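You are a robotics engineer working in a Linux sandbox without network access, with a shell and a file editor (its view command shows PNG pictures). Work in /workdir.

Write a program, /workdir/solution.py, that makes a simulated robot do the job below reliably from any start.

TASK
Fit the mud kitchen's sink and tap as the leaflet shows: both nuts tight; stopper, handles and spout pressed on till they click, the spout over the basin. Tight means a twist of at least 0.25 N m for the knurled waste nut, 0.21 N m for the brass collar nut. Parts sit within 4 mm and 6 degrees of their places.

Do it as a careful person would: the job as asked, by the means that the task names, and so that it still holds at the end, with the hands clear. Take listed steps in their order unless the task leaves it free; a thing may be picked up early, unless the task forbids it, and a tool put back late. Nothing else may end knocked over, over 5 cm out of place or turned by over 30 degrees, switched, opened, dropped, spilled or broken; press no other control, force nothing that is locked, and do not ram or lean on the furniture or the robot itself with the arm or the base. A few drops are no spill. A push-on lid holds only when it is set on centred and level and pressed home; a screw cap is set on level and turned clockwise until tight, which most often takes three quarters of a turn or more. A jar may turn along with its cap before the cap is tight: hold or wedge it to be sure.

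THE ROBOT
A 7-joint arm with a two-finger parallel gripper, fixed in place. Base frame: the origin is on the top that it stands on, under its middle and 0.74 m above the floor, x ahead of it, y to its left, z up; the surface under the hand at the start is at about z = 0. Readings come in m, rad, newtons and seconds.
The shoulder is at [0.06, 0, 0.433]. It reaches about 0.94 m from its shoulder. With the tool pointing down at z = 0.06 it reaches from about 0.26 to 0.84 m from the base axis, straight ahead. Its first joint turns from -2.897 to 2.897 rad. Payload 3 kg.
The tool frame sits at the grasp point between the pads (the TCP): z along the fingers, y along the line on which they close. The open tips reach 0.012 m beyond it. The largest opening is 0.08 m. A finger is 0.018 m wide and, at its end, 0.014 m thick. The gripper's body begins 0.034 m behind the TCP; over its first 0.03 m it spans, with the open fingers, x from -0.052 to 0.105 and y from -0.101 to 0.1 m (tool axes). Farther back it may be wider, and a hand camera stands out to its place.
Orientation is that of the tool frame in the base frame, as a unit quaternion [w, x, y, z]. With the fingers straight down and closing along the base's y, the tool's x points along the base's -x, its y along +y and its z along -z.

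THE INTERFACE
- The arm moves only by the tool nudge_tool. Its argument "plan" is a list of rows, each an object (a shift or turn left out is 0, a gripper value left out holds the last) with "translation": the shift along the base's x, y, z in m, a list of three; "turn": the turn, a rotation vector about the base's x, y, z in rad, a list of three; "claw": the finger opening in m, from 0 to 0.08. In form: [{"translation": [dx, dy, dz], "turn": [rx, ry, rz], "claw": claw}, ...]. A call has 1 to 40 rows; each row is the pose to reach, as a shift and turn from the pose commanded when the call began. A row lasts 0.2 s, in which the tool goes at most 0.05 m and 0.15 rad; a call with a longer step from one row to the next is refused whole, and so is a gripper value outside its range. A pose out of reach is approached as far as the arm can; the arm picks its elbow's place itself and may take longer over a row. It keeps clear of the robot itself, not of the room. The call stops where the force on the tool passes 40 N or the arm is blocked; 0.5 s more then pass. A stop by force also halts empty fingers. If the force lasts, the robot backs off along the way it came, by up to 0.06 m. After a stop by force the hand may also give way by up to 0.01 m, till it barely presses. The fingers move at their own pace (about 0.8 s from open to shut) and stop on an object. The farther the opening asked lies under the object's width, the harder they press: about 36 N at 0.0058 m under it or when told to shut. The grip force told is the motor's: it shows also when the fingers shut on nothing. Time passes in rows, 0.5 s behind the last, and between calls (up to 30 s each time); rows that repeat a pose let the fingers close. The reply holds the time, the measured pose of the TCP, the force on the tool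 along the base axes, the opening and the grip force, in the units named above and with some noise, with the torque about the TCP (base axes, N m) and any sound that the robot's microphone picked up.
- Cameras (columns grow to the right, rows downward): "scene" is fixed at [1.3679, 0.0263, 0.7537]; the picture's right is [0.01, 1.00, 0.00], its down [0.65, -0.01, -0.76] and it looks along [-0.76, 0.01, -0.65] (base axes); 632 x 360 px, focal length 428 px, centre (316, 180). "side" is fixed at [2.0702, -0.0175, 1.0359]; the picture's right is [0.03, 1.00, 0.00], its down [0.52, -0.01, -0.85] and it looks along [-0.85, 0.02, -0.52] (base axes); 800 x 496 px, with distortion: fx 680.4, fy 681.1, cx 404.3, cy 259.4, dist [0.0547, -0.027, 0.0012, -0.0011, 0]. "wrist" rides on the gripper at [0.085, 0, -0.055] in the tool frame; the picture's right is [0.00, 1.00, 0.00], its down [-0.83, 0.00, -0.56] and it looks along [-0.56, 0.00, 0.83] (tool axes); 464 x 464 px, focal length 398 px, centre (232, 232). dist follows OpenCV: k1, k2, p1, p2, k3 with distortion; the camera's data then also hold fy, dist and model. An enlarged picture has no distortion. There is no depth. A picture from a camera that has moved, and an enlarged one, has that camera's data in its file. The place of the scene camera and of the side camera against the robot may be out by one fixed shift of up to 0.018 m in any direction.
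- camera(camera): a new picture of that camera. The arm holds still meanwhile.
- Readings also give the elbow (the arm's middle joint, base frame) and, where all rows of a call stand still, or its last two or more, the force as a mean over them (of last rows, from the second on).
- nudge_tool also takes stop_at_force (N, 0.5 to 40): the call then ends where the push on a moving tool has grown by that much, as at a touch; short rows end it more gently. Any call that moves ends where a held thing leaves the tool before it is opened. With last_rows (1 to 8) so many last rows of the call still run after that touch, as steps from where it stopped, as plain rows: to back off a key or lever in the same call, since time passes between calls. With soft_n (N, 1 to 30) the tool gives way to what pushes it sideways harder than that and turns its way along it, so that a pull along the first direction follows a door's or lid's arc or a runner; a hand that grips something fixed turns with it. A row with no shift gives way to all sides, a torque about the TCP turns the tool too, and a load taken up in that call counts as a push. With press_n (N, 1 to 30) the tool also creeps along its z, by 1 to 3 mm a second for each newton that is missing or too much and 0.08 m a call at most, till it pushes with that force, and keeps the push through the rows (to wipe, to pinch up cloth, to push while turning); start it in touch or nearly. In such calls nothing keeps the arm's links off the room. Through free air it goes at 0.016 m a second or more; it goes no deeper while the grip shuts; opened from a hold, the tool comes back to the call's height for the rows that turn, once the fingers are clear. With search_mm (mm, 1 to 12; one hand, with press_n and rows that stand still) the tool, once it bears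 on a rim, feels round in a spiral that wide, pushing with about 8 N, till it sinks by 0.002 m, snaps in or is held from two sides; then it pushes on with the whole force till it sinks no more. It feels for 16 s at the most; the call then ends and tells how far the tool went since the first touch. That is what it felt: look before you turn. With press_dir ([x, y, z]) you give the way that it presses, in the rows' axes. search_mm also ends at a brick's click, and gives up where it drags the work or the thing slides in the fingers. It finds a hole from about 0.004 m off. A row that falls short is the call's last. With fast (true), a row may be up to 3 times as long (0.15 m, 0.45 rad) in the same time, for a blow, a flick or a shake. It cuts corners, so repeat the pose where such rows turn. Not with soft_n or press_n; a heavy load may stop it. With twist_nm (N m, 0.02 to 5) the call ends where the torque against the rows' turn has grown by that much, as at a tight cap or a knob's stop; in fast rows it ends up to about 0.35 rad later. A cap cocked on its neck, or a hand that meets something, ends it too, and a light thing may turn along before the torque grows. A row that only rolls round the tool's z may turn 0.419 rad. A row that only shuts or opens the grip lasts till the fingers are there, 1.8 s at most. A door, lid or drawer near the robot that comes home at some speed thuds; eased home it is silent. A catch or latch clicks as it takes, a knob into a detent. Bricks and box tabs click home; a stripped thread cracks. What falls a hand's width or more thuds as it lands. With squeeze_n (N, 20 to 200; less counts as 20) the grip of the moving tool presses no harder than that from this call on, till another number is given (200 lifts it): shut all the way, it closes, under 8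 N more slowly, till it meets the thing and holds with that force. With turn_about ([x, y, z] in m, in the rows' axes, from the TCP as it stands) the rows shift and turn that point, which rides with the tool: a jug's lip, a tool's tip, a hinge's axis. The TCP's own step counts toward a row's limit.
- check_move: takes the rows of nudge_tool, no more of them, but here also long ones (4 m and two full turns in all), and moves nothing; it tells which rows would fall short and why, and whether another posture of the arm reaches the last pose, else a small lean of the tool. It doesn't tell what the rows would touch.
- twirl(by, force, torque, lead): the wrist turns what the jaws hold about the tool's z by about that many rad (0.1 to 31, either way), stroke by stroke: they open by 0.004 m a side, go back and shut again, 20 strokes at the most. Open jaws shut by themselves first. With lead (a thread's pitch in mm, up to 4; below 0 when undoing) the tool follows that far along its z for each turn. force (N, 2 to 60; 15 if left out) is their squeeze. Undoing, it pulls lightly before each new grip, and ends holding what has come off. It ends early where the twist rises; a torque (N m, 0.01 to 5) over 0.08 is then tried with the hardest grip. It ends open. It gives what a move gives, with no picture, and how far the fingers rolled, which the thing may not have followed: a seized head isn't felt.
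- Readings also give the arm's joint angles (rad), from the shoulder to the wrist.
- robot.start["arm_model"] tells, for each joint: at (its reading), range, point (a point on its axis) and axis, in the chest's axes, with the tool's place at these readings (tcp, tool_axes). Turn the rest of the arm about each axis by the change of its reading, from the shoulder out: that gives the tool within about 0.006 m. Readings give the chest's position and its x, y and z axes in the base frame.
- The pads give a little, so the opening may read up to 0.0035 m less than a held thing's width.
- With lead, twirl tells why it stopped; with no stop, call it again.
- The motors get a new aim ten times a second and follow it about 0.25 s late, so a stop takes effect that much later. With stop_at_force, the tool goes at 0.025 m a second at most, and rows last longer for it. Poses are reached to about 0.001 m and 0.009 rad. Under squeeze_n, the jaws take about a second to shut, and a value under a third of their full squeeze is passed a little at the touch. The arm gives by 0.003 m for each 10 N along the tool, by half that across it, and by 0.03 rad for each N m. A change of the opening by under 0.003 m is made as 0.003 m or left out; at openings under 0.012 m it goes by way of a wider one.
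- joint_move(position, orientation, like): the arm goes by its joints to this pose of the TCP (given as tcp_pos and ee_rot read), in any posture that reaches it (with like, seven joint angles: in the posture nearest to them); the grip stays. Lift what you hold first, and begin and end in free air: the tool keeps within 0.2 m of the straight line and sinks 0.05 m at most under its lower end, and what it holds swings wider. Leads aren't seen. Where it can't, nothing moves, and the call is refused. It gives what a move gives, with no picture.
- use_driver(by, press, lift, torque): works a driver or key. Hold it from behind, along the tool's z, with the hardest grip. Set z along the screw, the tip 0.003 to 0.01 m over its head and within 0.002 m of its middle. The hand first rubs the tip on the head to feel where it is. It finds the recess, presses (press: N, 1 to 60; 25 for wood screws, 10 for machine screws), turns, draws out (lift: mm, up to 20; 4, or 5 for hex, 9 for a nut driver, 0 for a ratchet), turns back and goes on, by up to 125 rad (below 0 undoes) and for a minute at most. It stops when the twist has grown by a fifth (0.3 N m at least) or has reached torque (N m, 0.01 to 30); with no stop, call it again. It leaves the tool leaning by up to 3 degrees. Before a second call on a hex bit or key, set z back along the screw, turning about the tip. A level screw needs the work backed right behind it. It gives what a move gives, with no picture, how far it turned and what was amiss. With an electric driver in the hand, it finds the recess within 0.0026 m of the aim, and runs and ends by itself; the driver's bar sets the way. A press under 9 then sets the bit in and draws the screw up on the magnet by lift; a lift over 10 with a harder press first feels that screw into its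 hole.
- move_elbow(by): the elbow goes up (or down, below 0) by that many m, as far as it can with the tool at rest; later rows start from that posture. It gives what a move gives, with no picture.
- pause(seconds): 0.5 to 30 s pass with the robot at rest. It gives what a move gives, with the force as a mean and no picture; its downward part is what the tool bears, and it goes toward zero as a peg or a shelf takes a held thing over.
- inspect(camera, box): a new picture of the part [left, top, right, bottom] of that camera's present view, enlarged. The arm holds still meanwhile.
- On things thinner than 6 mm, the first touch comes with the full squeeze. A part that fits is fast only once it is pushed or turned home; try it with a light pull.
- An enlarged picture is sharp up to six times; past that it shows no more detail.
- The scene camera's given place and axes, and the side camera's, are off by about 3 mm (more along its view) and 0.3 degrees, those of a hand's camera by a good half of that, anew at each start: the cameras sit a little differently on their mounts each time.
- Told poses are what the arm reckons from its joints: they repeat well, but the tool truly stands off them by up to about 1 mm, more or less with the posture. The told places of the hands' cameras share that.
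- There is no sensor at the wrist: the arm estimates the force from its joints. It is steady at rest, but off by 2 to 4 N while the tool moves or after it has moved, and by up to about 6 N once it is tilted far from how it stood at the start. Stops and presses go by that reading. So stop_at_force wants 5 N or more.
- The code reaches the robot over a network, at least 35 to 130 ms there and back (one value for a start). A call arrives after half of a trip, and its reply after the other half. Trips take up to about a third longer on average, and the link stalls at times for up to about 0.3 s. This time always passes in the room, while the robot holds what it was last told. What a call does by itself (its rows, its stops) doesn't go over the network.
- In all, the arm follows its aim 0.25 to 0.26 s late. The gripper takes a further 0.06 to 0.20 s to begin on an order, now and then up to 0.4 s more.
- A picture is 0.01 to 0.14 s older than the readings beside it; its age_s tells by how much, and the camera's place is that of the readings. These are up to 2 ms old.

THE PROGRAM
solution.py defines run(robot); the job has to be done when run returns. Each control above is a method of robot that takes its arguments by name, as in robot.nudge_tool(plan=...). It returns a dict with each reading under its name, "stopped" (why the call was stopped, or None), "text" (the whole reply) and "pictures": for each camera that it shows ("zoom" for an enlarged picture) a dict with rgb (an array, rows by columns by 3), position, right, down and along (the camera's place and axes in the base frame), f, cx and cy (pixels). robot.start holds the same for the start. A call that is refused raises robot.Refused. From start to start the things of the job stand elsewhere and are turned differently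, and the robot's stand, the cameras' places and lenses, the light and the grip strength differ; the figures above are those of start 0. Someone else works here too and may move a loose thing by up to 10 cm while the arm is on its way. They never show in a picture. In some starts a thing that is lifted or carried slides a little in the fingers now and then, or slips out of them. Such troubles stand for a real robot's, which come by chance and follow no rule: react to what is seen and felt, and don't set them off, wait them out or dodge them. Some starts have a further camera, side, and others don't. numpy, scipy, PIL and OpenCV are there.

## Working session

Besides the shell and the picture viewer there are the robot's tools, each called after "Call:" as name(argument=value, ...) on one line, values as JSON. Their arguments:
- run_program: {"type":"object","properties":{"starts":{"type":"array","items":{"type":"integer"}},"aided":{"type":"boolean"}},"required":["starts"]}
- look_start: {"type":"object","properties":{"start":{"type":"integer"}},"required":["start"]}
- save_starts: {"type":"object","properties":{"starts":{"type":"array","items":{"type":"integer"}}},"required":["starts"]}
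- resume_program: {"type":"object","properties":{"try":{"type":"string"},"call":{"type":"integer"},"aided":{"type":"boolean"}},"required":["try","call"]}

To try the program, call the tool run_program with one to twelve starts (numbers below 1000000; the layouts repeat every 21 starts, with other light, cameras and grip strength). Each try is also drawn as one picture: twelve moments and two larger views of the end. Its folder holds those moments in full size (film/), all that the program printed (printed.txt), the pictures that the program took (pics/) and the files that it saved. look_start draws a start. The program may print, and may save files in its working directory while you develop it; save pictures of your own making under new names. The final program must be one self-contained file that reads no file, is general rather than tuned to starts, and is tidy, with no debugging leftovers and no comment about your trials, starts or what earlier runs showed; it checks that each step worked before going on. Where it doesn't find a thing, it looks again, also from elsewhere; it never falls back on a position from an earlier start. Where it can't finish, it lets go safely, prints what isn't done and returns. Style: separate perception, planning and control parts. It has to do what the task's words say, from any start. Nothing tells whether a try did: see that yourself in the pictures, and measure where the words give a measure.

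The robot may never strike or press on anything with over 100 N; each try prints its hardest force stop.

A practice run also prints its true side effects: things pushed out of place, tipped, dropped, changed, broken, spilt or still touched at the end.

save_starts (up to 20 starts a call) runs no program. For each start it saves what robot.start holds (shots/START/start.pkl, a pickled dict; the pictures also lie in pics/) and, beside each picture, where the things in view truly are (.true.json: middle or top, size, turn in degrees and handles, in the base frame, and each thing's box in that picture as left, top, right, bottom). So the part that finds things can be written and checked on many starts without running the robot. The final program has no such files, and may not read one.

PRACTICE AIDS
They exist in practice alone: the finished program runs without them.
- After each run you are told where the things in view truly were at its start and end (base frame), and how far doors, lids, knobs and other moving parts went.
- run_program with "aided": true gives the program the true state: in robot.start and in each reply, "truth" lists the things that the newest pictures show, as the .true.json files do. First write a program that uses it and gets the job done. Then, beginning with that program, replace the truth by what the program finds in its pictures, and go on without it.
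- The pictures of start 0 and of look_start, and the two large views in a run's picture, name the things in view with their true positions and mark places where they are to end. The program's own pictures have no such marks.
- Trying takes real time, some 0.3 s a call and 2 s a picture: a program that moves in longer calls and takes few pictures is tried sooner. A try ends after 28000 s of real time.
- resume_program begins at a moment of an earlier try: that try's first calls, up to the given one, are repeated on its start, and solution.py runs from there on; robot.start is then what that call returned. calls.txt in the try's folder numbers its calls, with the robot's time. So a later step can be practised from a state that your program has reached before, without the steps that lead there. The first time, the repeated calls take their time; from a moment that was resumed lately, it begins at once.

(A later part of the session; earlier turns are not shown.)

Call:
run_program(starts=[20,41,58,59,60,61,63,64,65,66,67,68], aided=false)

```text
start 20: the program ran to its end; ended at 1034 s after 444 calls; force stops 0; side effects: none; picture: runs/070_start20/film.png
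truly, at the start (base frame, m): small steel basin middle [0.473, -0.749, 0.031], turned 93.0 degrees; red waste seal middle [0.324, -0.679, 0.018], turned 78.0 degrees; black tap gasket middle [0.333, -0.105, 0.023], turned 93.0 degrees; chrome tap bridge middle [0.419, -0.064, 0.01], turned 94.0 degrees; knurled waste nut middle [0.2, -0.692, 0.009], turned 85.0 degrees; black sink stopper middle [0.33, -0.792, 0.015], turned 104.0 degrees; brass collar nut middle [0.424, -0.198, 0.007], turned 114.0 degrees; red tap handle middle [0.519, -0.106, 0.013], turned 79.0 degrees; blue tap handle middle [0.512, 0.048, 0.013], turned 131.0 degrees; swan neck spout middle [0.281, -0.048, 0.069], turned 3.0 degrees
truly, at the end (base frame, m): small steel basin middle [0.434, -0.399, 0.067], turned 96.0 degrees; red waste seal middle [0.434, -0.4, 0.041], turned 144.0 degrees; black tap gasket middle [0.298, -0.401, 0.097], turned 89.0 degrees; chrome tap bridge middle [0.298, -0.399, 0.109], turned 90.0 degrees; knurled waste nut middle [0.434, -0.4, 0.052], turned 25.0 degrees; black sink stopper middle [0.434, -0.4, 0.069], turned 127.0 degrees; brass collar nut middle [0.298, -0.4, 0.126], turned -40.0 degrees; red tap handle middle [0.298, -0.458, 0.135], turned 0.0 degrees; blue tap handle middle [0.298, -0.342, 0.135], turned 90.0 degrees; swan neck spout middle [0.342, -0.4, 0.193], turned 90.0 degrees; leaflet middle [0.012, -0.386, 0.133], turned 92.0 degrees; ribbed seal rest middle [0.315, -0.684, 0.008], turned 74.0 degrees
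the basin is fitted
the seal is fitted
the waste nut is fitted
the stopper is fitted
the gasket is fitted
the bridge is fitted
the collar nut is fitted
the red handle is fitted
the blue handle is fitted
the spout is fitted

start 41: the program ran to its end; ended at 1114 s after 476 calls; force stops 0; side effects: none; picture: runs/070_start41/film.png
truly, at the start (base frame, m): small steel basin middle [0.473, -0.749, 0.031], turned 93.0 degrees; red waste seal middle [0.324, -0.679, 0.018], turned 78.0 degrees; black tap gasket middle [0.333, -0.105, 0.023], turned 93.0 degrees; chrome tap bridge middle [0.419, -0.064, 0.01], turned 94.0 degrees; knurled waste nut middle [0.199, -0.692, 0.009], turned 85.0 degrees; black sink stopper middle [0.33, -0.792, 0.015], turned 104.0 degrees; brass collar nut middle [0.424, -0.198, 0.007], turned 114.0 degrees; red tap handle middle [0.519, -0.107, 0.013], turned 79.0 degrees; blue tap handle middle [0.512, 0.048, 0.013], turned 131.0 degrees; swan neck spout middle [0.281, -0.048, 0.069], turned 3.0 degrees; leaflet middle [0.012, -0.386, 0.133], turned 92.0 degrees
truly, at the end (base frame, m): small steel basin middle [0.434, -0.401, 0.067], turned -175.0 degrees; red waste seal middle [0.433, -0.4, 0.041], turned 54.0 degrees; black tap gasket middle [0.299, -0.4, 0.097], turned 90.0 degrees; chrome tap bridge middle [0.298, -0.4, 0.109], turned 90.0 degrees; knurled waste nut middle [0.434, -0.4, 0.052], turned 89.0 degrees; black sink stopper middle [0.434, -0.4, 0.069], turned -144.0 degrees; brass collar nut middle [0.298, -0.4, 0.125], turned 41.0 degrees; red tap handle middle [0.298, -0.458, 0.135], turned 0.0 degrees; blue tap handle middle [0.298, -0.342, 0.135], turned 90.0 degrees; swan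 neck spout middle [0.339, -0.4, 0.193], turned 90.0 degrees; leaflet middle [0.012, -0.386, 0.133], turned 92.0 degrees; tap parts board middle [0.311, -0.086, 0.015], turned 93.0 degrees
the basin is fitted
the seal is fitted
the waste nut is fitted
the stopper does not go onto its seat; trying again
the stopper is fitted
the gasket is fitted
the bridge is fitted
the collar nut is fitted
the red handle is fitted
the blue handle is no longer where it was; trying again
the blue handle is fitted
the spout is fitted

start 58: the program ran to its end; ended at 1040 s after 454 calls; force stops 1, the hardest at 40 N; side effects: none; picture: runs/070_start58/film.png
truly, at the start (base frame, m): small steel basin middle [0.436, -0.708, 0.031], turned 102.0 degrees; red waste seal middle [0.276, -0.613, 0.018], turned 86.0 degrees; black tap gasket middle [0.321, -0.051, 0.023], turned 95.0 degrees; chrome tap bridge middle [0.436, 0.002, 0.01], turned 90.0 degrees; knurled waste nut middle [0.201, -0.628, 0.009], turned 79.0 degrees; black sink stopper middle [0.202, -0.727, 0.015], turned 84.0 degrees; brass collar nut middle [0.521, -0.098, 0.007], turned 125.0 degrees; red tap handle middle [0.535, -0.028, 0.013], turned 68.0 degrees; blue tap handle middle [0.505, 0.102, 0.013], turned 120.0 degrees; swan neck spout middle [0.267, 0.004, 0.069], turned 5.0 degrees; tap parts board middle [0.298, -0.033, 0.015], turned 95.0 degrees
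truly, at the end (base frame, m): small steel basin middle [0.434, -0.351, 0.067], turned -136.0 degrees; red waste seal middle [0.434, -0.35, 0.041], turned 114.0 degrees; black tap gasket middle [0.298, -0.35, 0.097], turned 90.0 degrees; chrome tap bridge middle [0.298, -0.35, 0.109], turned 90.0 degrees; knurled waste nut middle [0.434, -0.35, 0.052], turned -70.0 degrees; black sink stopper middle [0.434, -0.35, 0.069], turned 174.0 degrees; brass collar nut middle [0.298, -0.35, 0.126], turned 1.0 degrees; red tap handle middle [0.298, -0.408, 0.135], turned 0.0 degrees; blue tap handle middle [0.298, -0.292, 0.135], turned 0.0 degrees; swan neck spout middle [0.339, -0.35, 0.193], turned 90.0 degrees; leaflet middle [0.025, -0.44, 0.133], turned 84.0 degrees; tap parts board middle [0.298, -0.033, 0.015], turned 95.0 degrees
the basin is fitted
a move was stopped: stopped in row 4: the held thing left the tool; the commanded pose is now the measured one; trying again
the seal is fitted
the waste nut is fitted
the stopper is fitted
the gasket is fitted
the bridge is fitted
the collar nut is not tight; trying again
the collar nut is not tight; trying again
the collar nut is fitted
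the red handle is fitted
the blue handle is fitted
the spout is fitted

start 59: the program ran to its end; ended at 1052 s after 431 calls; force stops 0; side effects: none; picture: runs/070_start59/film.png
truly, at the start (base frame, m): small steel basin middle [0.86, 0.315, 0.031], turned 179.0 degrees; red waste seal middle [0.71, 0.083, 0.018], turned -145.0 degrees; black tap gasket middle [0.303, 0.068, 0.023], turned 167.0 degrees; chrome tap bridge middle [0.211, 0.212, 0.01], turned 153.0 degrees; knurled waste nut middle [0.822, 0.026, 0.009], turned 163.0 degrees; black sink stopper middle [0.803, 0.089, 0.015], turned -173.0 degrees; brass collar nut middle [0.248, 0.408, 0.007], turned 155.0 degrees; red tap handle middle [0.229, 0.317, 0.013], turned 159.0 degrees; blue tap handle middle [0.047, 0.323, 0.013], turned -128.0 degrees; swan neck spout middle [0.234, 0.034, 0.069], turned 78.0 degrees
truly, at the end (base frame, m): small steel basin middle [0.501, 0.284, 0.067], turned -180.0 degrees; red waste seal middle [0.5, 0.284, 0.041], turned -150.0 degrees; black tap gasket middle [0.501, 0.148, 0.097], turned -180.0 degrees; chrome tap bridge middle [0.499, 0.148, 0.109], turned -180.0 degrees; knurled waste nut middle [0.5, 0.284, 0.052], turned 147.0 degrees; black sink stopper middle [0.5, 0.284, 0.069], turned -105.0 degrees; brass collar nut middle [0.5, 0.148, 0.126], turned 75.0 degrees; red tap handle middle [0.558, 0.148, 0.135], turned 90.0 degrees; blue tap handle middle [0.442, 0.148, 0.135], turned 90.0 degrees; swan neck spout middle [0.5, 0.189, 0.193], turned -180.0 degrees; tap parts board middle [0.278, 0.052, 0.015], turned 167.0 degrees; leaflet middle [0.59, -0.145, 0.133], turned 178.0 degrees
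the basin is fitted
the seal is fitted
the waste nut is fitted
the stopper is fitted
no way is free; trying again
the gasket is fitted
the bridge is fitted
the collar nut is fitted
the red handle is fitted
the blue handle is fitted
the spout is fitted

start 60: the program ran to its end; ended at 1098 s after 440 calls; force stops 0; side effects: none; picture: runs/070_start60/film.png
truly, at the start (base frame, m): small steel basin middle [0.446, -0.655, 0.031], turned 81.0 degrees; red waste seal middle [0.282, -0.637, 0.018], turned 94.0 degrees; black tap gasket middle [0.278, -0.048, 0.023], turned 61.0 degrees; chrome tap bridge middle [0.42, -0.051, 0.01], turned 97.0 degrees; knurled waste nut middle [0.222, -0.724, 0.009], turned 92.0 degrees; black sink stopper middle [0.235, -0.793, 0.015], turned 127.0 degrees; brass collar nut middle [0.536, -0.144, 0.007], turned 60.0 degrees; red tap handle middle [0.495, -0.05, 0.013], turned 75.0 degrees; blue tap handle middle [0.51, 0.1, 0.013], turned 88.0 degrees; swan neck spout middle [0.264, 0.027, 0.069], turned -29.0 degrees; leaflet middle [0.119, -0.392, 0.133], turned 89.0 degrees; ribbed seal rest middle [0.282, -0.637, 0.008], turned 94.0 degrees
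truly, at the end (base frame, m): small steel basin middle [0.434, -0.35, 0.067], turned 124.0 degrees; red waste seal middle [0.434, -0.35, 0.041], turned 76.0 degrees; black tap gasket middle [0.298, -0.35, 0.097], turned -90.0 degrees; chrome tap bridge middle [0.298, -0.35, 0.109], turned 90.0 degrees; knurled waste nut middle [0.434, -0.35, 0.052], turned -64.0 degrees; black sink stopper middle [0.434, -0.35, 0.069], turned 14.0 degrees; brass collar nut middle [0.298, -0.35, 0.126], turned -116.0 degrees; red tap handle middle [0.298, -0.408, 0.135], turned 1.0 degrees; blue tap handle middle [0.298, -0.292, 0.135], turned 0.0 degrees; swan neck spout middle [0.339, -0.35, 0.193], turned 90.0 degrees; leaflet middle [0.119, -0.392, 0.133], turned 89.0 degrees; tap parts board middle [0.27, -0.02, 0.015], turned 61.0 degrees
the basin is fitted
the seal is fitted
the waste nut is fitted
the stopper is fitted
the gasket is fitted
the bridge is fitted
the collar nut is fitted
the red handle is fitted
the blue handle is fitted
the spout is fitted

start 61: the program ran to its end; ended at 1057 s after 495 calls; force stops 0; side effects: none; picture: runs/070_start61/film.png
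truly, at the start (base frame, m): small steel basin middle [0.447, -0.714, 0.031], turned 91.0 degrees; red waste seal middle [0.358, -0.562, 0.018], turned 81.0 degrees; black tap gasket middle [0.309, -0.066, 0.023], turned 100.0 degrees; chrome tap bridge middle [0.407, -0.012, 0.01], turned 79.0 degrees; knurled waste nut middle [0.268, -0.691, 0.009], turned 70.0 degrees; black sink stopper middle [0.204, -0.789, 0.015], turned 93.0 degrees; brass collar nut middle [0.451, -0.145, 0.007], turned 120.0 degrees; red tap handle middle [0.549, -0.129, 0.013], turned 73.0 degrees; blue tap handle middle [0.522, 0.022, 0.013], turned 100.0 degrees; swan neck spout middle [0.25, -0.016, 0.069], turned 10.0 degrees
truly, at the end (base frame, m): small steel basin middle [0.435, -0.349, 0.067], turned 112.0 degrees; red waste seal middle [0.434, -0.35, 0.041], turned 112.0 degrees; black tap gasket middle [0.298, -0.35, 0.097], turned 91.0 degrees; chrome tap bridge middle [0.298, -0.35, 0.109], turned 90.0 degrees; knurled waste nut middle [0.434, -0.35, 0.052], turned 115.0 degrees; black sink stopper middle [0.434, -0.35, 0.069], turned 115.0 degrees; brass collar nut middle [0.298, -0.35, 0.126], turned -1.0 degrees; red tap handle middle [0.298, -0.408, 0.135], turned 0.0 degrees; blue tap handle middle [0.298, -0.292, 0.135], turned 0.0 degrees; swan neck spout middle [0.339, -0.35, 0.193], turned 90.0 degrees; leaflet middle [0.069, -0.45, 0.133], turned 78.0 degrees; tap parts board middle [0.284, -0.05, 0.015], turned 100.0 degrees
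the basin is fitted
a move was stopped: stopped in row 16: the held thing left the tool; the commanded pose is now the measured one; trying again
the seal is not in the fingers
the seal is fitted
the waste nut is fitted
the stopper is fitted
the gasket is fitted
the bridge is fitted
the collar nut is fitted
the red handle is fitted
the blue handle is fitted
the spout is fitted

start 63: the program ran to its end; ended at 1176 s after 507 calls; force stops 0; side effects: none; picture: runs/070_start63/film.png
truly, at the start (base frame, m): small steel basin middle [0.781, -0.14, 0.031], turned 110.0 degrees; red waste seal middle [0.585, -0.215, 0.018], turned 102.0 degrees; black tap gasket middle [0.225, 0.234, 0.023], turned 144.0 degrees; chrome tap bridge middle [0.345, 0.259, 0.01], turned 130.0 degrees; knurled waste nut middle [0.656, -0.338, 0.009], turned 125.0 degrees; black sink stopper middle [0.641, -0.425, 0.015], turned 119.0 degrees; brass collar nut middle [0.462, 0.253, 0.007], turned 104.0 degrees; red tap handle middle [0.438, 0.324, 0.013], turned 130.0 degrees; blue tap handle middle [0.285, 0.379, 0.013], turned 152.0 degrees; swan neck spout middle [0.149, 0.23, 0.069], turned 54.0 degrees; tap parts board middle [0.197, 0.229, 0.015], turned 144.0 degrees
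truly, at the end (base frame, m): small steel basin middle [0.554, 0.061, 0.067], turned 103.0 degrees; red waste seal middle [0.554, 0.059, 0.041], turned 149.0 degrees; black tap gasket middle [0.459, -0.037, 0.097], turned 135.0 degrees; chrome tap bridge middle [0.459, -0.037, 0.109], turned 135.0 degrees; knurled waste nut middle [0.554, 0.059, 0.052], turned 4.0 degrees; black sink stopper middle [0.554, 0.059, 0.069], turned -151.0 degrees; brass collar nut middle [0.458, -0.037, 0.126], turned -132.0 degrees; red tap handle middle [0.499, -0.078, 0.135], turned 135.0 degrees; blue tap handle middle [0.417, 0.004, 0.135], turned 135.0 degrees; swan neck spout middle [0.487, -0.007, 0.193], turned 137.0 degrees; leaflet middle [0.343, -0.255, 0.133], turned 146.0 degrees
the basin is no longer where it was; trying again
the basin is fitted
the seal is fitted
a move was stopped: stopped in row 7: the held thing left the tool; the commanded pose is now the measured one; trying again
the waste nut is not in the fingers
a move was stopped: stopped in row 5: the held thing left the tool; the commanded pose is now the measured one; trying again
the waste nut is not in the fingers
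the waste nut is fitted
the stopper is fitted
the gasket is fitted
the bridge is fitted
the collar nut is fitted
the red handle is fitted
the blue handle is fitted
the spout is fitted

start 64: the program ran to its end; ended at 1030 s after 445 calls; force stops 0; side effects: none; picture: runs/070_start64/film.png
truly, at the start (base frame, m): small steel basin middle [0.472, -0.658, 0.031], turned 96.0 degrees; red waste seal middle [0.276, -0.578, 0.018], turned 87.0 degrees; black tap gasket middle [0.291, -0.041, 0.023], turned 70.0 degrees; chrome tap bridge middle [0.432, -0.095, 0.01], turned 93.0 degrees; knurled waste nut middle [0.303, -0.688, 0.009], turned 89.0 degrees; black sink stopper middle [0.179, -0.766, 0.015], turned 66.0 degrees; brass collar nut middle [0.564, -0.124, 0.007], turned 97.0 degrees; red tap handle middle [0.507, -0.076, 0.013], turned 86.0 degrees; blue tap handle middle [0.469, 0.054, 0.013], turned 124.0 degrees; swan neck spout middle [0.266, 0.031, 0.069], turned -20.0 degrees; tap parts board middle [0.278, -0.015, 0.015], turned 70.0 degrees
truly, at the end (base frame, m): small steel basin middle [0.435, -0.349, 0.067], turned 146.0 degrees; red waste seal middle [0.434, -0.35, 0.041], turned 104.0 degrees; black tap gasket middle [0.298, -0.351, 0.097], turned 90.0 degrees; chrome tap bridge middle [0.298, -0.351, 0.109], turned 90.0 degrees; knurled waste nut middle [0.434, -0.35, 0.052], turned 47.0 degrees; black sink stopper middle [0.434, -0.35, 0.069], turned 88.0 degrees; brass collar nut middle [0.298, -0.35, 0.126], turned -1.0 degrees; red tap handle middle [0.298, -0.408, 0.135], turned 0.0 degrees; blue tap handle middle [0.298, -0.292, 0.135], turned 90.0 degrees; swan neck spout middle [0.339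, -0.35, 0.193], turned 90.0 degrees; leaflet middle [0.081, -0.482, 0.133], turned 100.0 degrees
the basin is fitted
the seal is fitted
a move was stopped: stopped in row 4: the held thing left the tool; the commanded pose is now the measured one; trying again
the waste nut is not in the fingers
the waste nut is fitted
the stopper is fitted
the gasket is fitted
the bridge is fitted
the collar nut is fitted
the red handle is fitted
the blue handle is fitted
the spout is fitted

start 65: the program ran to its end; ended at 990 s after 444 calls; force stops 0; side effects: none; picture: runs/070_start65/film.png
truly, at the start (base frame, m): small steel basin middle [0.455, -0.698, 0.031], turned 82.0 degrees; red waste seal middle [0.259, -0.626, 0.018], turned 97.0 degrees; black tap gasket middle [0.31, -0.025, 0.023], turned 89.0 degrees; chrome tap bridge middle [0.389, -0.038, 0.01], turned 89.0 degrees; knurled waste nut middle [0.21, -0.712, 0.009], turned 93.0 degrees; black sink stopper middle [0.266, -0.779, 0.015], turned 58.0 degrees; brass collar nut middle [0.469, -0.094, 0.007], turned 79.0 degrees; red tap handle middle [0.453, -0.027, 0.013], turned 75.0 degrees; blue tap handle middle [0.527, 0.027, 0.013], turned 116.0 degrees; swan neck spout middle [0.263, 0.036, 0.069], turned -1.0 degrees; leaflet middle [0.077, -0.448, 0.133], turned 99.0 degrees
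truly, at the end (base frame, m): small steel basin middle [0.434, -0.351, 0.067], turned 81.0 degrees; red waste seal middle [0.434, -0.35, 0.041], turned 113.0 degrees; black tap gasket middle [0.298, -0.351, 0.097], turned 90.0 degrees; chrome tap bridge middle [0.298, -0.351, 0.109], turned 90.0 degrees; knurled waste nut middle [0.434, -0.35, 0.052], turned 20.0 degrees; black sink stopper middle [0.434, -0.35, 0.069], turned 103.0 degrees; brass collar nut middle [0.298, -0.35, 0.126], turned -84.0 degrees; red tap handle middle [0.298, -0.408, 0.135], turned 0.0 degrees; blue tap handle middle [0.298, -0.292, 0.135], turned 90.0 degrees; swan neck spout middle [0.339, -0.35, 0.193], turned 91.0 degrees; leaflet middle [0.077, -0.448, 0.133], turned 99.0 degrees
the basin is fitted
the seal is fitted
the waste nut is fitted
the stopper is fitted
the gasket is fitted
the bridge is fitted
the collar nut is no longer where it was; trying again
the collar nut is fitted
the red handle is fitted
the blue handle is fitted
the spout is fitted

start 66: the program ran to its end; ended at 1053 s after 461 calls; force stops 1, the hardest at 40 N; side effects: none; picture: runs/070_start66/film.png
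truly, at the start (base frame, m): small steel basin middle [0.859, -0.238, 0.031], turned 123.0 degrees; red waste seal middle [0.679, -0.317, 0.018], turned 125.0 degrees; black tap gasket middle [0.302, 0.146, 0.023], turned 140.0 degrees; chrome tap bridge middle [0.407, 0.187, 0.01], turned 141.0 degrees; knurled waste nut middle [0.608, -0.372, 0.009], turned 102.0 degrees; black sink stopper middle [0.795, -0.41, 0.015], turned 138.0 degrees; brass collar nut middle [0.53, 0.168, 0.007], turned 125.0 degrees; red tap handle middle [0.461, 0.255, 0.013], turned 99.0 degrees; blue tap handle middle [0.399, 0.343, 0.013], turned 159.0 degrees; swan neck spout middle [0.225, 0.146, 0.069], turned 50.0 degrees; leaflet middle [0.33, -0.246, 0.133], turned 150.0 degrees; tap parts board middle [0.273, 0.143, 0.015], turned 140.0 degrees
truly, at the end (base frame, m): small steel basin middle [0.626, -0.011, 0.067], turned -172.0 degrees; red waste seal middle [0.625, -0.011, 0.041], turned 168.0 degrees; black tap gasket middle [0.529, -0.108, 0.097], turned 135.0 degrees; chrome tap bridge middle [0.53, -0.107, 0.109], turned 135.0 degrees; knurled waste nut middle [0.625, -0.011, 0.052], turned 133.0 degrees; black sink stopper middle [0.625, -0.011, 0.069], turned 28.0 degrees; brass collar nut middle [0.529, -0.107, 0.126], turned -19.0 degrees; red tap handle middle [0.57, -0.148, 0.135], turned 45.0 degrees; blue tap handle middle [0.488, -0.066, 0.135], turned 135.0 degrees; swan neck spout middle [0.558, -0.078, 0.193], turned 135.0 degrees; leaflet middle [0.33, -0.246, 0.133], turned 150.0 degrees
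the basin is fitted
the seal is fitted
the waste nut is fitted
the stopper is fitted
the gasket is fitted
the bridge is fitted
the collar nut is fitted
the red handle is fitted
the blue handle is fitted
the spout is fitted

start 67: the program ran to its end; ended at 1024 s after 436 calls; force stops 0; side effects: none; picture: runs/070_start67/film.png
truly, at the start (base frame, m): small steel basin middle [0.441, -0.761, 0.031], turned 92.0 degrees; red waste seal middle [0.284, -0.643, 0.018], turned 115.0 degrees; black tap gasket middle [0.294, -0.072, 0.023], turned 87.0 degrees; chrome tap bridge middle [0.42, -0.143, 0.01], turned 96.0 degrees; knurled waste nut middle [0.175, -0.677, 0.009], turned 97.0 degrees; black sink stopper middle [0.262, -0.725, 0.015], turned 89.0 degrees; brass collar nut middle [0.555, -0.215, 0.007], turned 95.0 degrees; red tap handle middle [0.505, -0.084, 0.013], turned 67.0 degrees; blue tap handle middle [0.483, -0.008, 0.013], turned 82.0 degrees; swan neck spout middle [0.249, -0.01, 0.069], turned -3.0 degrees; leaflet middle [0.074, -0.39, 0.133], turned 91.0 degrees; ribbed seal rest middle [0.284, -0.643, 0.008], turned 115.0 degrees
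truly, at the end (base frame, m): small steel basin middle [0.432, -0.4, 0.067], turned -158.0 degrees; red waste seal middle [0.434, -0.4, 0.041], turned 94.0 degrees; black tap gasket middle [0.298, -0.4, 0.097], turned 90.0 degrees; chrome tap bridge middle [0.298, -0.4, 0.109], turned 90.0 degrees; knurled waste nut middle [0.434, -0.4, 0.052], turned -3.0 degrees; black sink stopper middle [0.434, -0.4, 0.069], turned 82.0 degrees; brass collar nut middle [0.298, -0.4, 0.126], turned -34.0 degrees; red tap handle middle [0.298, -0.458, 0.135], turned 1.0 degrees; blue tap handle middle [0.298, -0.342, 0.135], turned 0.0 degrees; swan neck spout middle [0.339, -0.4, 0.193], turned 90.0 degrees; leaflet middle [0.074, -0.39, 0.133], turned 91.0 degrees
the basin is fitted
the seal is fitted
the waste nut is fitted
the stopper is fitted
the gasket is fitted
the bridge is fitted
the collar nut is fitted
the red handle is fitted
the blue handle is fitted
the spout is fitted

start 68: the program ran to its end; ended at 1091 s after 466 calls; force stops 1, the hardest at 40 N; side effects: none; picture: runs/070_start68/film.png
truly, at the start (base frame, m): small steel basin middle [0.809, -0.123, 0.031], turned 140.0 degrees; red waste seal middle [0.63, -0.234, 0.018], turned 142.0 degrees; black tap gasket middle [0.276, 0.191, 0.023], turned 137.0 degrees; chrome tap bridge middle [0.348, 0.246, 0.01], turned 128.0 degrees; knurled waste nut middle [0.611, -0.369, 0.009], turned 125.0 degrees; black sink stopper middle [0.834, -0.338, 0.015], turned 131.0 degrees; brass collar nut middle [0.51, 0.267, 0.007], turned 162.0 degrees; red tap handle middle [0.419, 0.359, 0.013], turned 107.0 degrees; blue tap handle middle [0.321, 0.379, 0.013], turned 179.0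 degrees; swan neck spout middle [0.2, 0.195, 0.069], turned 47.0 degrees; leaflet middle [0.305, -0.238, 0.133], turned 144.0 degrees; ribbed seal rest middle [0.63, -0.234, 0.008], turned 142.0 degrees
truly, at the end (base frame, m): small steel basin middle [0.555, 0.059, 0.067], turned -156.0 degrees; red waste seal middle [0.554, 0.06, 0.041], turned 146.0 degrees; black tap gasket middle [0.459, -0.037, 0.097], turned 136.0 degrees; chrome tap bridge middle [0.458, -0.037, 0.109], turned 135.0 degrees; knurled waste nut middle [0.554, 0.06, 0.052], turned 84.0 degrees; black sink stopper middle [0.554, 0.06, 0.069], turned 67.0 degrees; brass collar nut middle [0.458, -0.037, 0.126], turned 2.0 degrees; red tap handle middle [0.499, -0.078, 0.135], turned 45.0 degrees; blue tap handle middle [0.417, 0.004, 0.135], turned 135.0 degrees; swan neck spout middle [0.487, -0.007, 0.193], turned 135.0 degrees; leaflet middle [0.305, -0.238, 0.133], turned 144.0 degrees; tap parts board middle [0.247, 0.189, 0.015], turned 137.0 degrees
the basin is fitted
a move was stopped: stopped in row 2: the force on the tool passed its limit at 40 N (the readings are from after the stop); the commanded pose is now the measured one; trying again
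the seal is not in the fingers
the seal is fitted
the waste nut is fitted
the stopper is fitted
the gasket is fitted
the bridge is fitted
the collar nut is fitted
the red handle is fitted
the blue handle is fitted
the spout is fitted
```

```bash
cd /workdir; cmp solution.py dev/final.py && echo same; ls runs/070_start20 runs/070_start20/pics | head -20; ls runs/070_start20/pics | tail -4; head -5 runs/070_start58/calls.txt; grep -n twirl runs/070_start58/calls.txt | cut -c1-200; grep -n "twirl" runs/070_start66/calls.txt | cut -c1-200
```

```text
same
runs/070_start20:
calls.txt
film
film.png
pics
printed.txt
solution.py

runs/070_start20/pics:
000_scene.json
000_scene.png
000_side.json
000_side.png
000_wrist.json
000_wrist.png
005_wrist.json
005_wrist.png
008_wrist.json
008_wrist.png
013_wrist.json
486_wrist.json
486_wrist.png
491_wrist.json
491_wrist.png
1 3.5 s nudge_tool
2 4.6 s pause
3 4.7 s camera
4 7.5 s nudge_tool
5 9.8 s joint_move
115:115 220.3 s twirl
116:116 261.8 s twirl
118:118 326.4 s twirl
299:299 595.7 s twirl
322:322 646.5 s twirl
323:323 687.2 s twirl
324:324 736.9 s twirl
325:325 778.5 s twirl
326:326 825.0 s twirl
343:343 862.7 s twirl
130:130 257.1 s twirl
132:132 300.7 s twirl
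134:134 351.8 s twirl
349:349 703.9 s twirl
350:350 744.3 s twirl
351:351 793.1 s twirl
352:352 833.7 s twirl
353:353 875.0 s twirl
```

View /workdir/runs/070_start20/film.png

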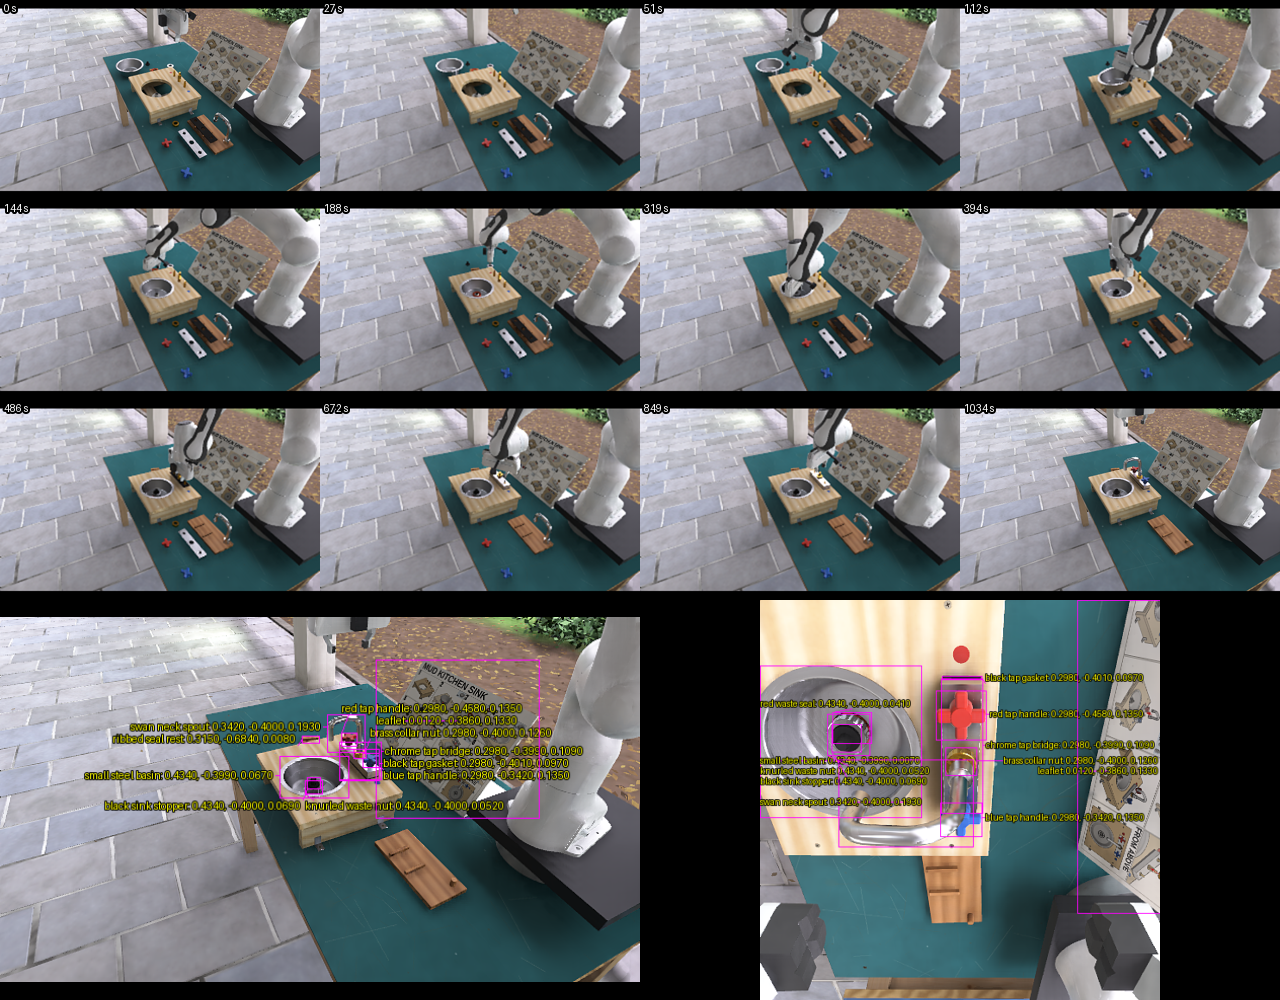

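```bash
cd /workdir; python - <<'E'
import glob,cv2,numpy as np
rows=[]
for n in (20,41):
    f=sorted(glob.glob(f'runs/070_start{n}/pics/*_wrist.png'))[-6:]
    print(f)
    rows.append(np.hstack([cv2.imread(x) for x in (f[0],f[1],f[-3],f[-2],f[-1])]))
cv2.imwrite('v.png',cv2.resize(np.vstack(rows),None,fx=0.85,fy=0.85,interpolation=cv2.INTER_AREA))
E
tail -42 runs/070_start20/calls.txt | tr '\n' ';'; echo; tail -36 runs/070_start41/calls.txt | tr '\n' ';'; grep -h "swan neck" runs/*/printed.txt | head -2
```

```text
['runs/070_start20/pics/455_wrist.png', 'runs/070_start20/pics/460_wrist.png', 'runs/070_start20/pics/474_wrist.png', 'runs/070_start20/pics/478_wrist.png', 'runs/070_start20/pics/486_wrist.png', 'runs/070_start20/pics/491_wrist.png']
['runs/070_start41/pics/485_wrist.png', 'runs/070_start41/pics/490_wrist.png', 'runs/070_start41/pics/495_wrist.png', 'runs/070_start41/pics/508_wrist.png', 'runs/070_start41/pics/512_wrist.png', 'runs/070_start41/pics/524_wrist.png']
403 960.1 s nudge_tool;404 961.3 s pause;405 961.4 s camera;406 963.6 s nudge_tool;407 965.2 s nudge_tool;408 966.4 s pause;409 966.5 s camera;410 972.6 s nudge_tool;411 974.0 s joint_move;412 975.6 s nudge_tool;413 976.7 s pause;414 976.9 s camera;415 978.5 s nudge_tool;416 979.3 s nudge_tool;417 980.1 s nudge_tool;418 981.0 s nudge_tool;419 983.0 s nudge_tool;420 984.5 s nudge_tool;421 987.1 s nudge_tool;422 996.2 s nudge_tool;423 1000.5 s nudge_tool;424 1002.0 s joint_move;425 1002.8 s nudge_tool;426 1004.0 s pause;427 1004.1 s camera;428 1005.9 s nudge_tool;429 1008.1 s nudge_tool;430 1009.2 s pause;431 1009.3 s camera;432 1011.7 s nudge_tool;433 1013.1 s nudge_tool;434 1015.0 s nudge_tool;435 1017.9 s nudge_tool;436 1019.9 s nudge_tool;437 1023.2 s nudge_tool;438 1024.3 s pause;439 1024.4 s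 camera;440 1030.0 s nudge_tool;441 1031.8 s nudge_tool;442 1033.1 s joint_move;443 1034.2 s pause;444 1034.3 s camera;
441 1045.3 s nudge_tool;442 1046.4 s pause;443 1046.5 s camera;444 1052.8 s nudge_tool;445 1054.0 s joint_move;446 1055.6 s nudge_tool;447 1056.7 s pause;448 1056.8 s camera;449 1058.5 s nudge_tool;450 1059.3 s nudge_tool;451 1060.0 s nudge_tool;452 1060.9 s nudge_tool;453 1063.0 s nudge_tool;454 1064.4 s nudge_tool;455 1067.2 s nudge_tool;456 1076.3 s nudge_tool;457 1080.3 s nudge_tool;458 1081.8 s joint_move;459 1082.6 s nudge_tool;460 1083.7 s pause;461 1083.8 s camera;462 1085.5 s nudge_tool;463 1087.7 s nudge_tool;464 1088.8 s pause;465 1088.9 s camera;466 1091.2 s nudge_tool;467 1092.0 s nudge_tool;468 1095.0 s nudge_tool;469 1098.8 s nudge_tool;470 1102.9 s nudge_tool;471 1105.0 s nudge_tool;472 1107.8 s nudge_tool;473 1109.8 s nudge_tool;474 1112.8 s nudge_tool;475 1113.9 s pause;476 1114.0 s camera;[{'name': 'small steel basin', 'centre': [0.745, 0.461, 0.031], 'size': [0.182, 0.182, 0.061], 'yaw': 158.0, 'tilt': 0, 'foot_top_z': [0.0, 0.061]}, {'name': 'red waste seal', 'centre': [0.689, 0.212, 0.018], 'size': [0.048, 0.048, 0.004], 'yaw': -148.0, 'tilt': 0, 'foot_top_z': [0.016, 0.02]}, {'name': 'black tap gasket', 'centre': [0.158, 0.32, 0.023], 'size': [0.16, 0.038, 0.005], 'yaw': 172.0, 'tilt': 0, 'foot_top_z': [0.02, 0.025]}, {'name': 'chrome tap bridge', 'centre': [0.127, 0.412, 0.01], 'size': [0.16, 0.038, 0.02], 'yaw': -179.0, 'tilt': 0, 'foot_top_z': [0.0, 0.02]}, {'name': 'knurled waste nut', 'centre': [0.785, 0.189, 0.009], 'size': [0.046, 0.046, 0.018], 'yaw': 162.0, 'tilt': 0, 'foot_top_z': [0.0, 0.018]}, {'name': 'black sink stopper', 'centre': [0.853, 0.192, 0.015], 'size': [0.034, 0.034, 0.029], 'yaw': -176.0, 'tilt': 0, 'foot_top_z':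 [0.0, 0.029]}, {'name': 'brass collar nut', 'centre': [0.231, 0.472, 0.007], 'size': [0.032, 0.032, 0.013], 'yaw': -160.0, 'tilt': 0, 'foot_top_z': [0.0, 0.013]}, {'name': 'red tap handle', 'centre': [0.144, 0.521, 0.013], 'size': [0.044, 0.044, 0.026], 'yaw': 178.0, 'tilt': 0, 'foot_top_z': [0.0, 0.026]}, {'name': 'blue tap handle', 'centre': [0.071, 0.52, 0.013], 'size': [0.044, 0.044, 0.026], 'yaw': -144.0, 'tilt': 0, 'foot_top_z': [0.0, 0.026]}, {'name': 'swan neck spout', 'centre': [0.092, 0.28, 0.069], 'size': [0.024, 0.107, 0.116], 'yaw': 82.0, 'tilt': 2, 'foot_top_z': [0.01, 0.128]}, {'name': 'tap parts board', 'centre': [0.135, 0.302, 0.015], 'size': [0.21, 0.1, 0.03], 'yaw': 172.0, 'tilt': 0, 'foot_top_z': [0.0, 0.031]}]
{'small steel basin': array([ 0.474, -0.654,  0.031]), 'red waste seal': array([ 0.289, -0.59 ,  0.018]), 'black tap gasket': array([ 0.292, -0.055,  0.023]), 'chrome tap bridge': array([0.396, 0.01 , 0.01 ]), 'knurled waste nut': array([ 0.259, -0.696,  0.009]), 'black sink stopper': array([ 0.333, -0.673,  0.015]), 'brass collar nut': array([ 0.517, -0.129,  0.007]), 'red tap handle': array([ 0.483, -0.052,  0.013]), 'blue tap handle': array([0.524, 0.028, 0.013]), 'swan neck spout': array([0.252, 0.01 , 0.069]), 'leaflet': array([ 0.065, -0.417,  0.133]), 'ribbed seal rest': array([ 0.289, -0.59 ,  0.008])}
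```

View /workdir/v.png

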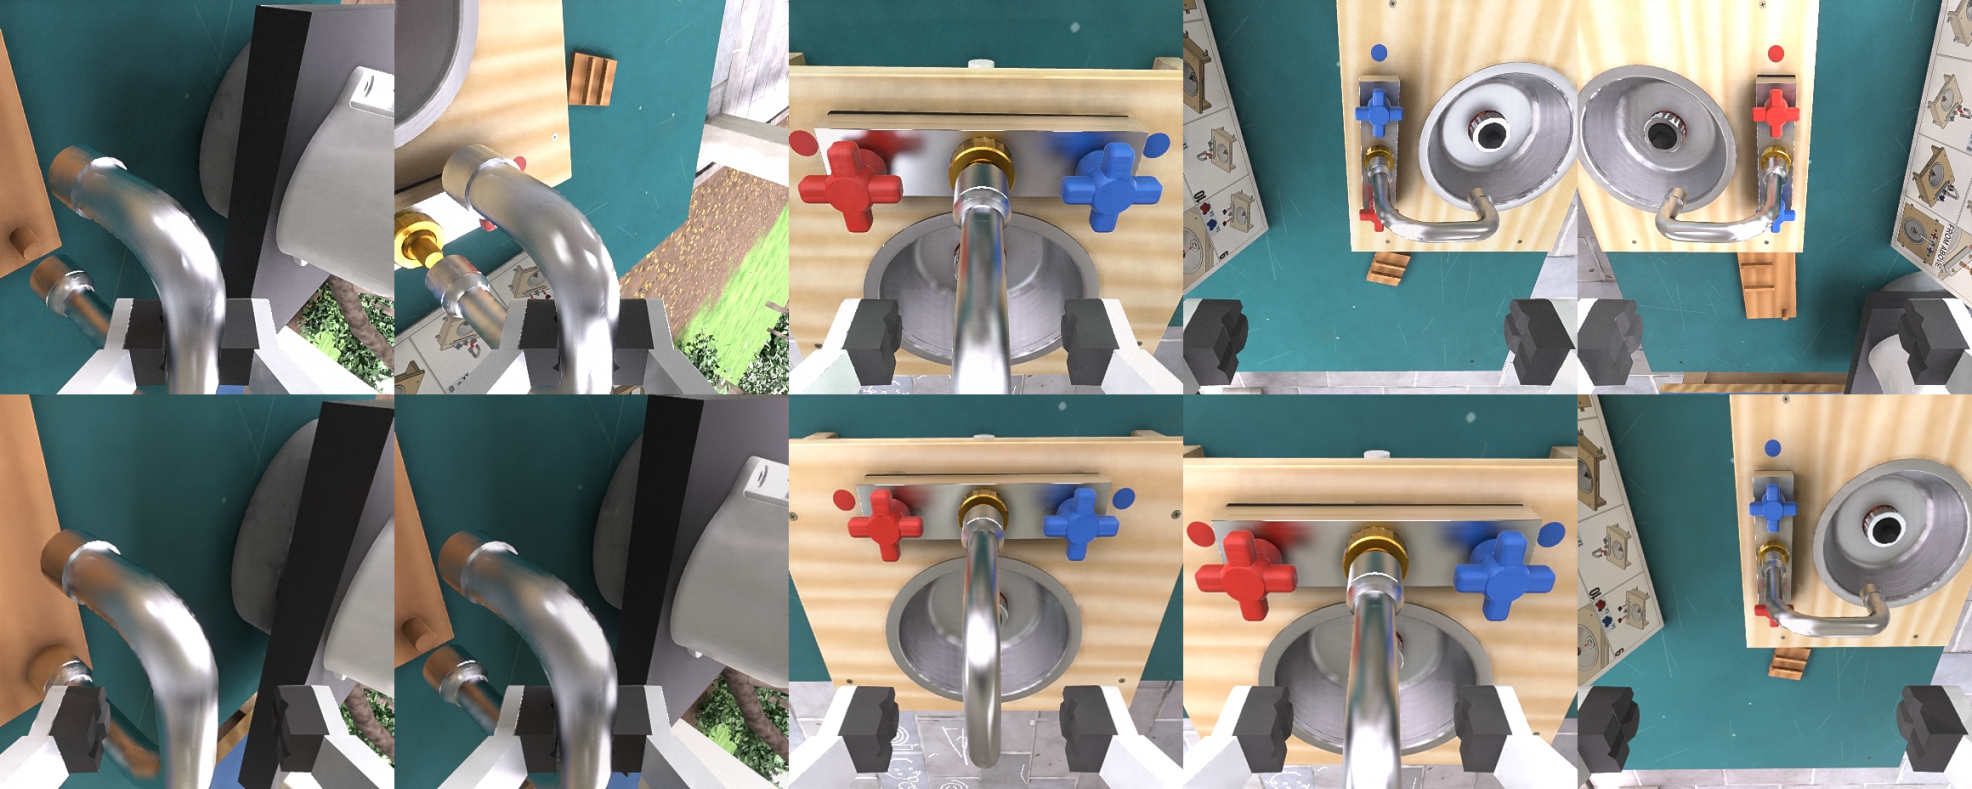

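```bash
cd /workdir; cmp solution.py dev/final.py && echo same; ls; ls dev; ls -d */ | head -50; ls runs 2>/dev/null | tail -20
```

```text
same
dev
m_scene0.png
m_scene1.png
pics
runs
shots
solution.py
src
start0
tools_show.py
v.png
v0.png
W0.npy
W6.npy
build.sh
c6.npy
dbg.py
e1.py
e10.py
e11.py
e12.py
e13.py
e14.py
e15.py
e16.py
e2.py
e3.py
e4.py
e5.py
e6.py
e7.py
e8.py
e9.py
ed.py
ed1.py
ed2.py
ev.sh
final.py
final.sh
gasket.pkl
harness.py
hold.pkl
kin1.py
last.sh
lib0.py
lib1.py
m1.py
m10.py
m11.py
m2.py
m3.py
m4.py
m5.py
m6.py
m7.py
m8.py
m9.py
mk.sh
mk13.sh
mk16.sh
mk6.sh
mont.py
mount0.npy
mount6.npy
n1.py
n10.py
n11.py
n2.py
n3.py
n4.py
n5.py
n6.py
n7.py
n8.py
n9.py
notes.pkl
ov.py
p1.py
p2.py
p3.py
p4.py
p5.py
p6.py
p7.py
plan_all.py
prog.py
q1.py
q10.py
q11.py
q12.py
q13.py
q14.py
q15.py
q16.py
q17.py
q18.py
q19.py
q2.py
q20.py
q21.py
q22.py
q23.py
q24.py
q25.py
q26.py
q27.py
q28.py
q29.py
q3.py
q30.py
q31.py
q32.py
q33.py
q34.py
q35.py
q36.py
q37.py
q38.py
q39.py
q4.py
q40.py
q41.py
q42.py
q43.py
q44.py
q45.py
q46.py
q47.py
q48.py
q5.py
q6.py
q7.py
q8.py
q9.py
r1.py
r2.py
rp.py
s.sh
s1.py
s2.py
s3.py
s4.py
s5.py
s6.py
s7.py
s8.py
say.txt
scenes.pkl
seal.pkl
stray_43_12.pkl
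sum.sh
t.sh
util.py
vis0.py
dev/
pics/
runs/
shots/
src/
start0/
068_start51
068_start52
068_start53
068_start54
068_start55
068_start56
068_start57
069_start56
070_start20
070_start41
070_start58
070_start59
070_start60
070_start61
070_start63
070_start64
070_start65
070_start66
070_start67
070_start68
```

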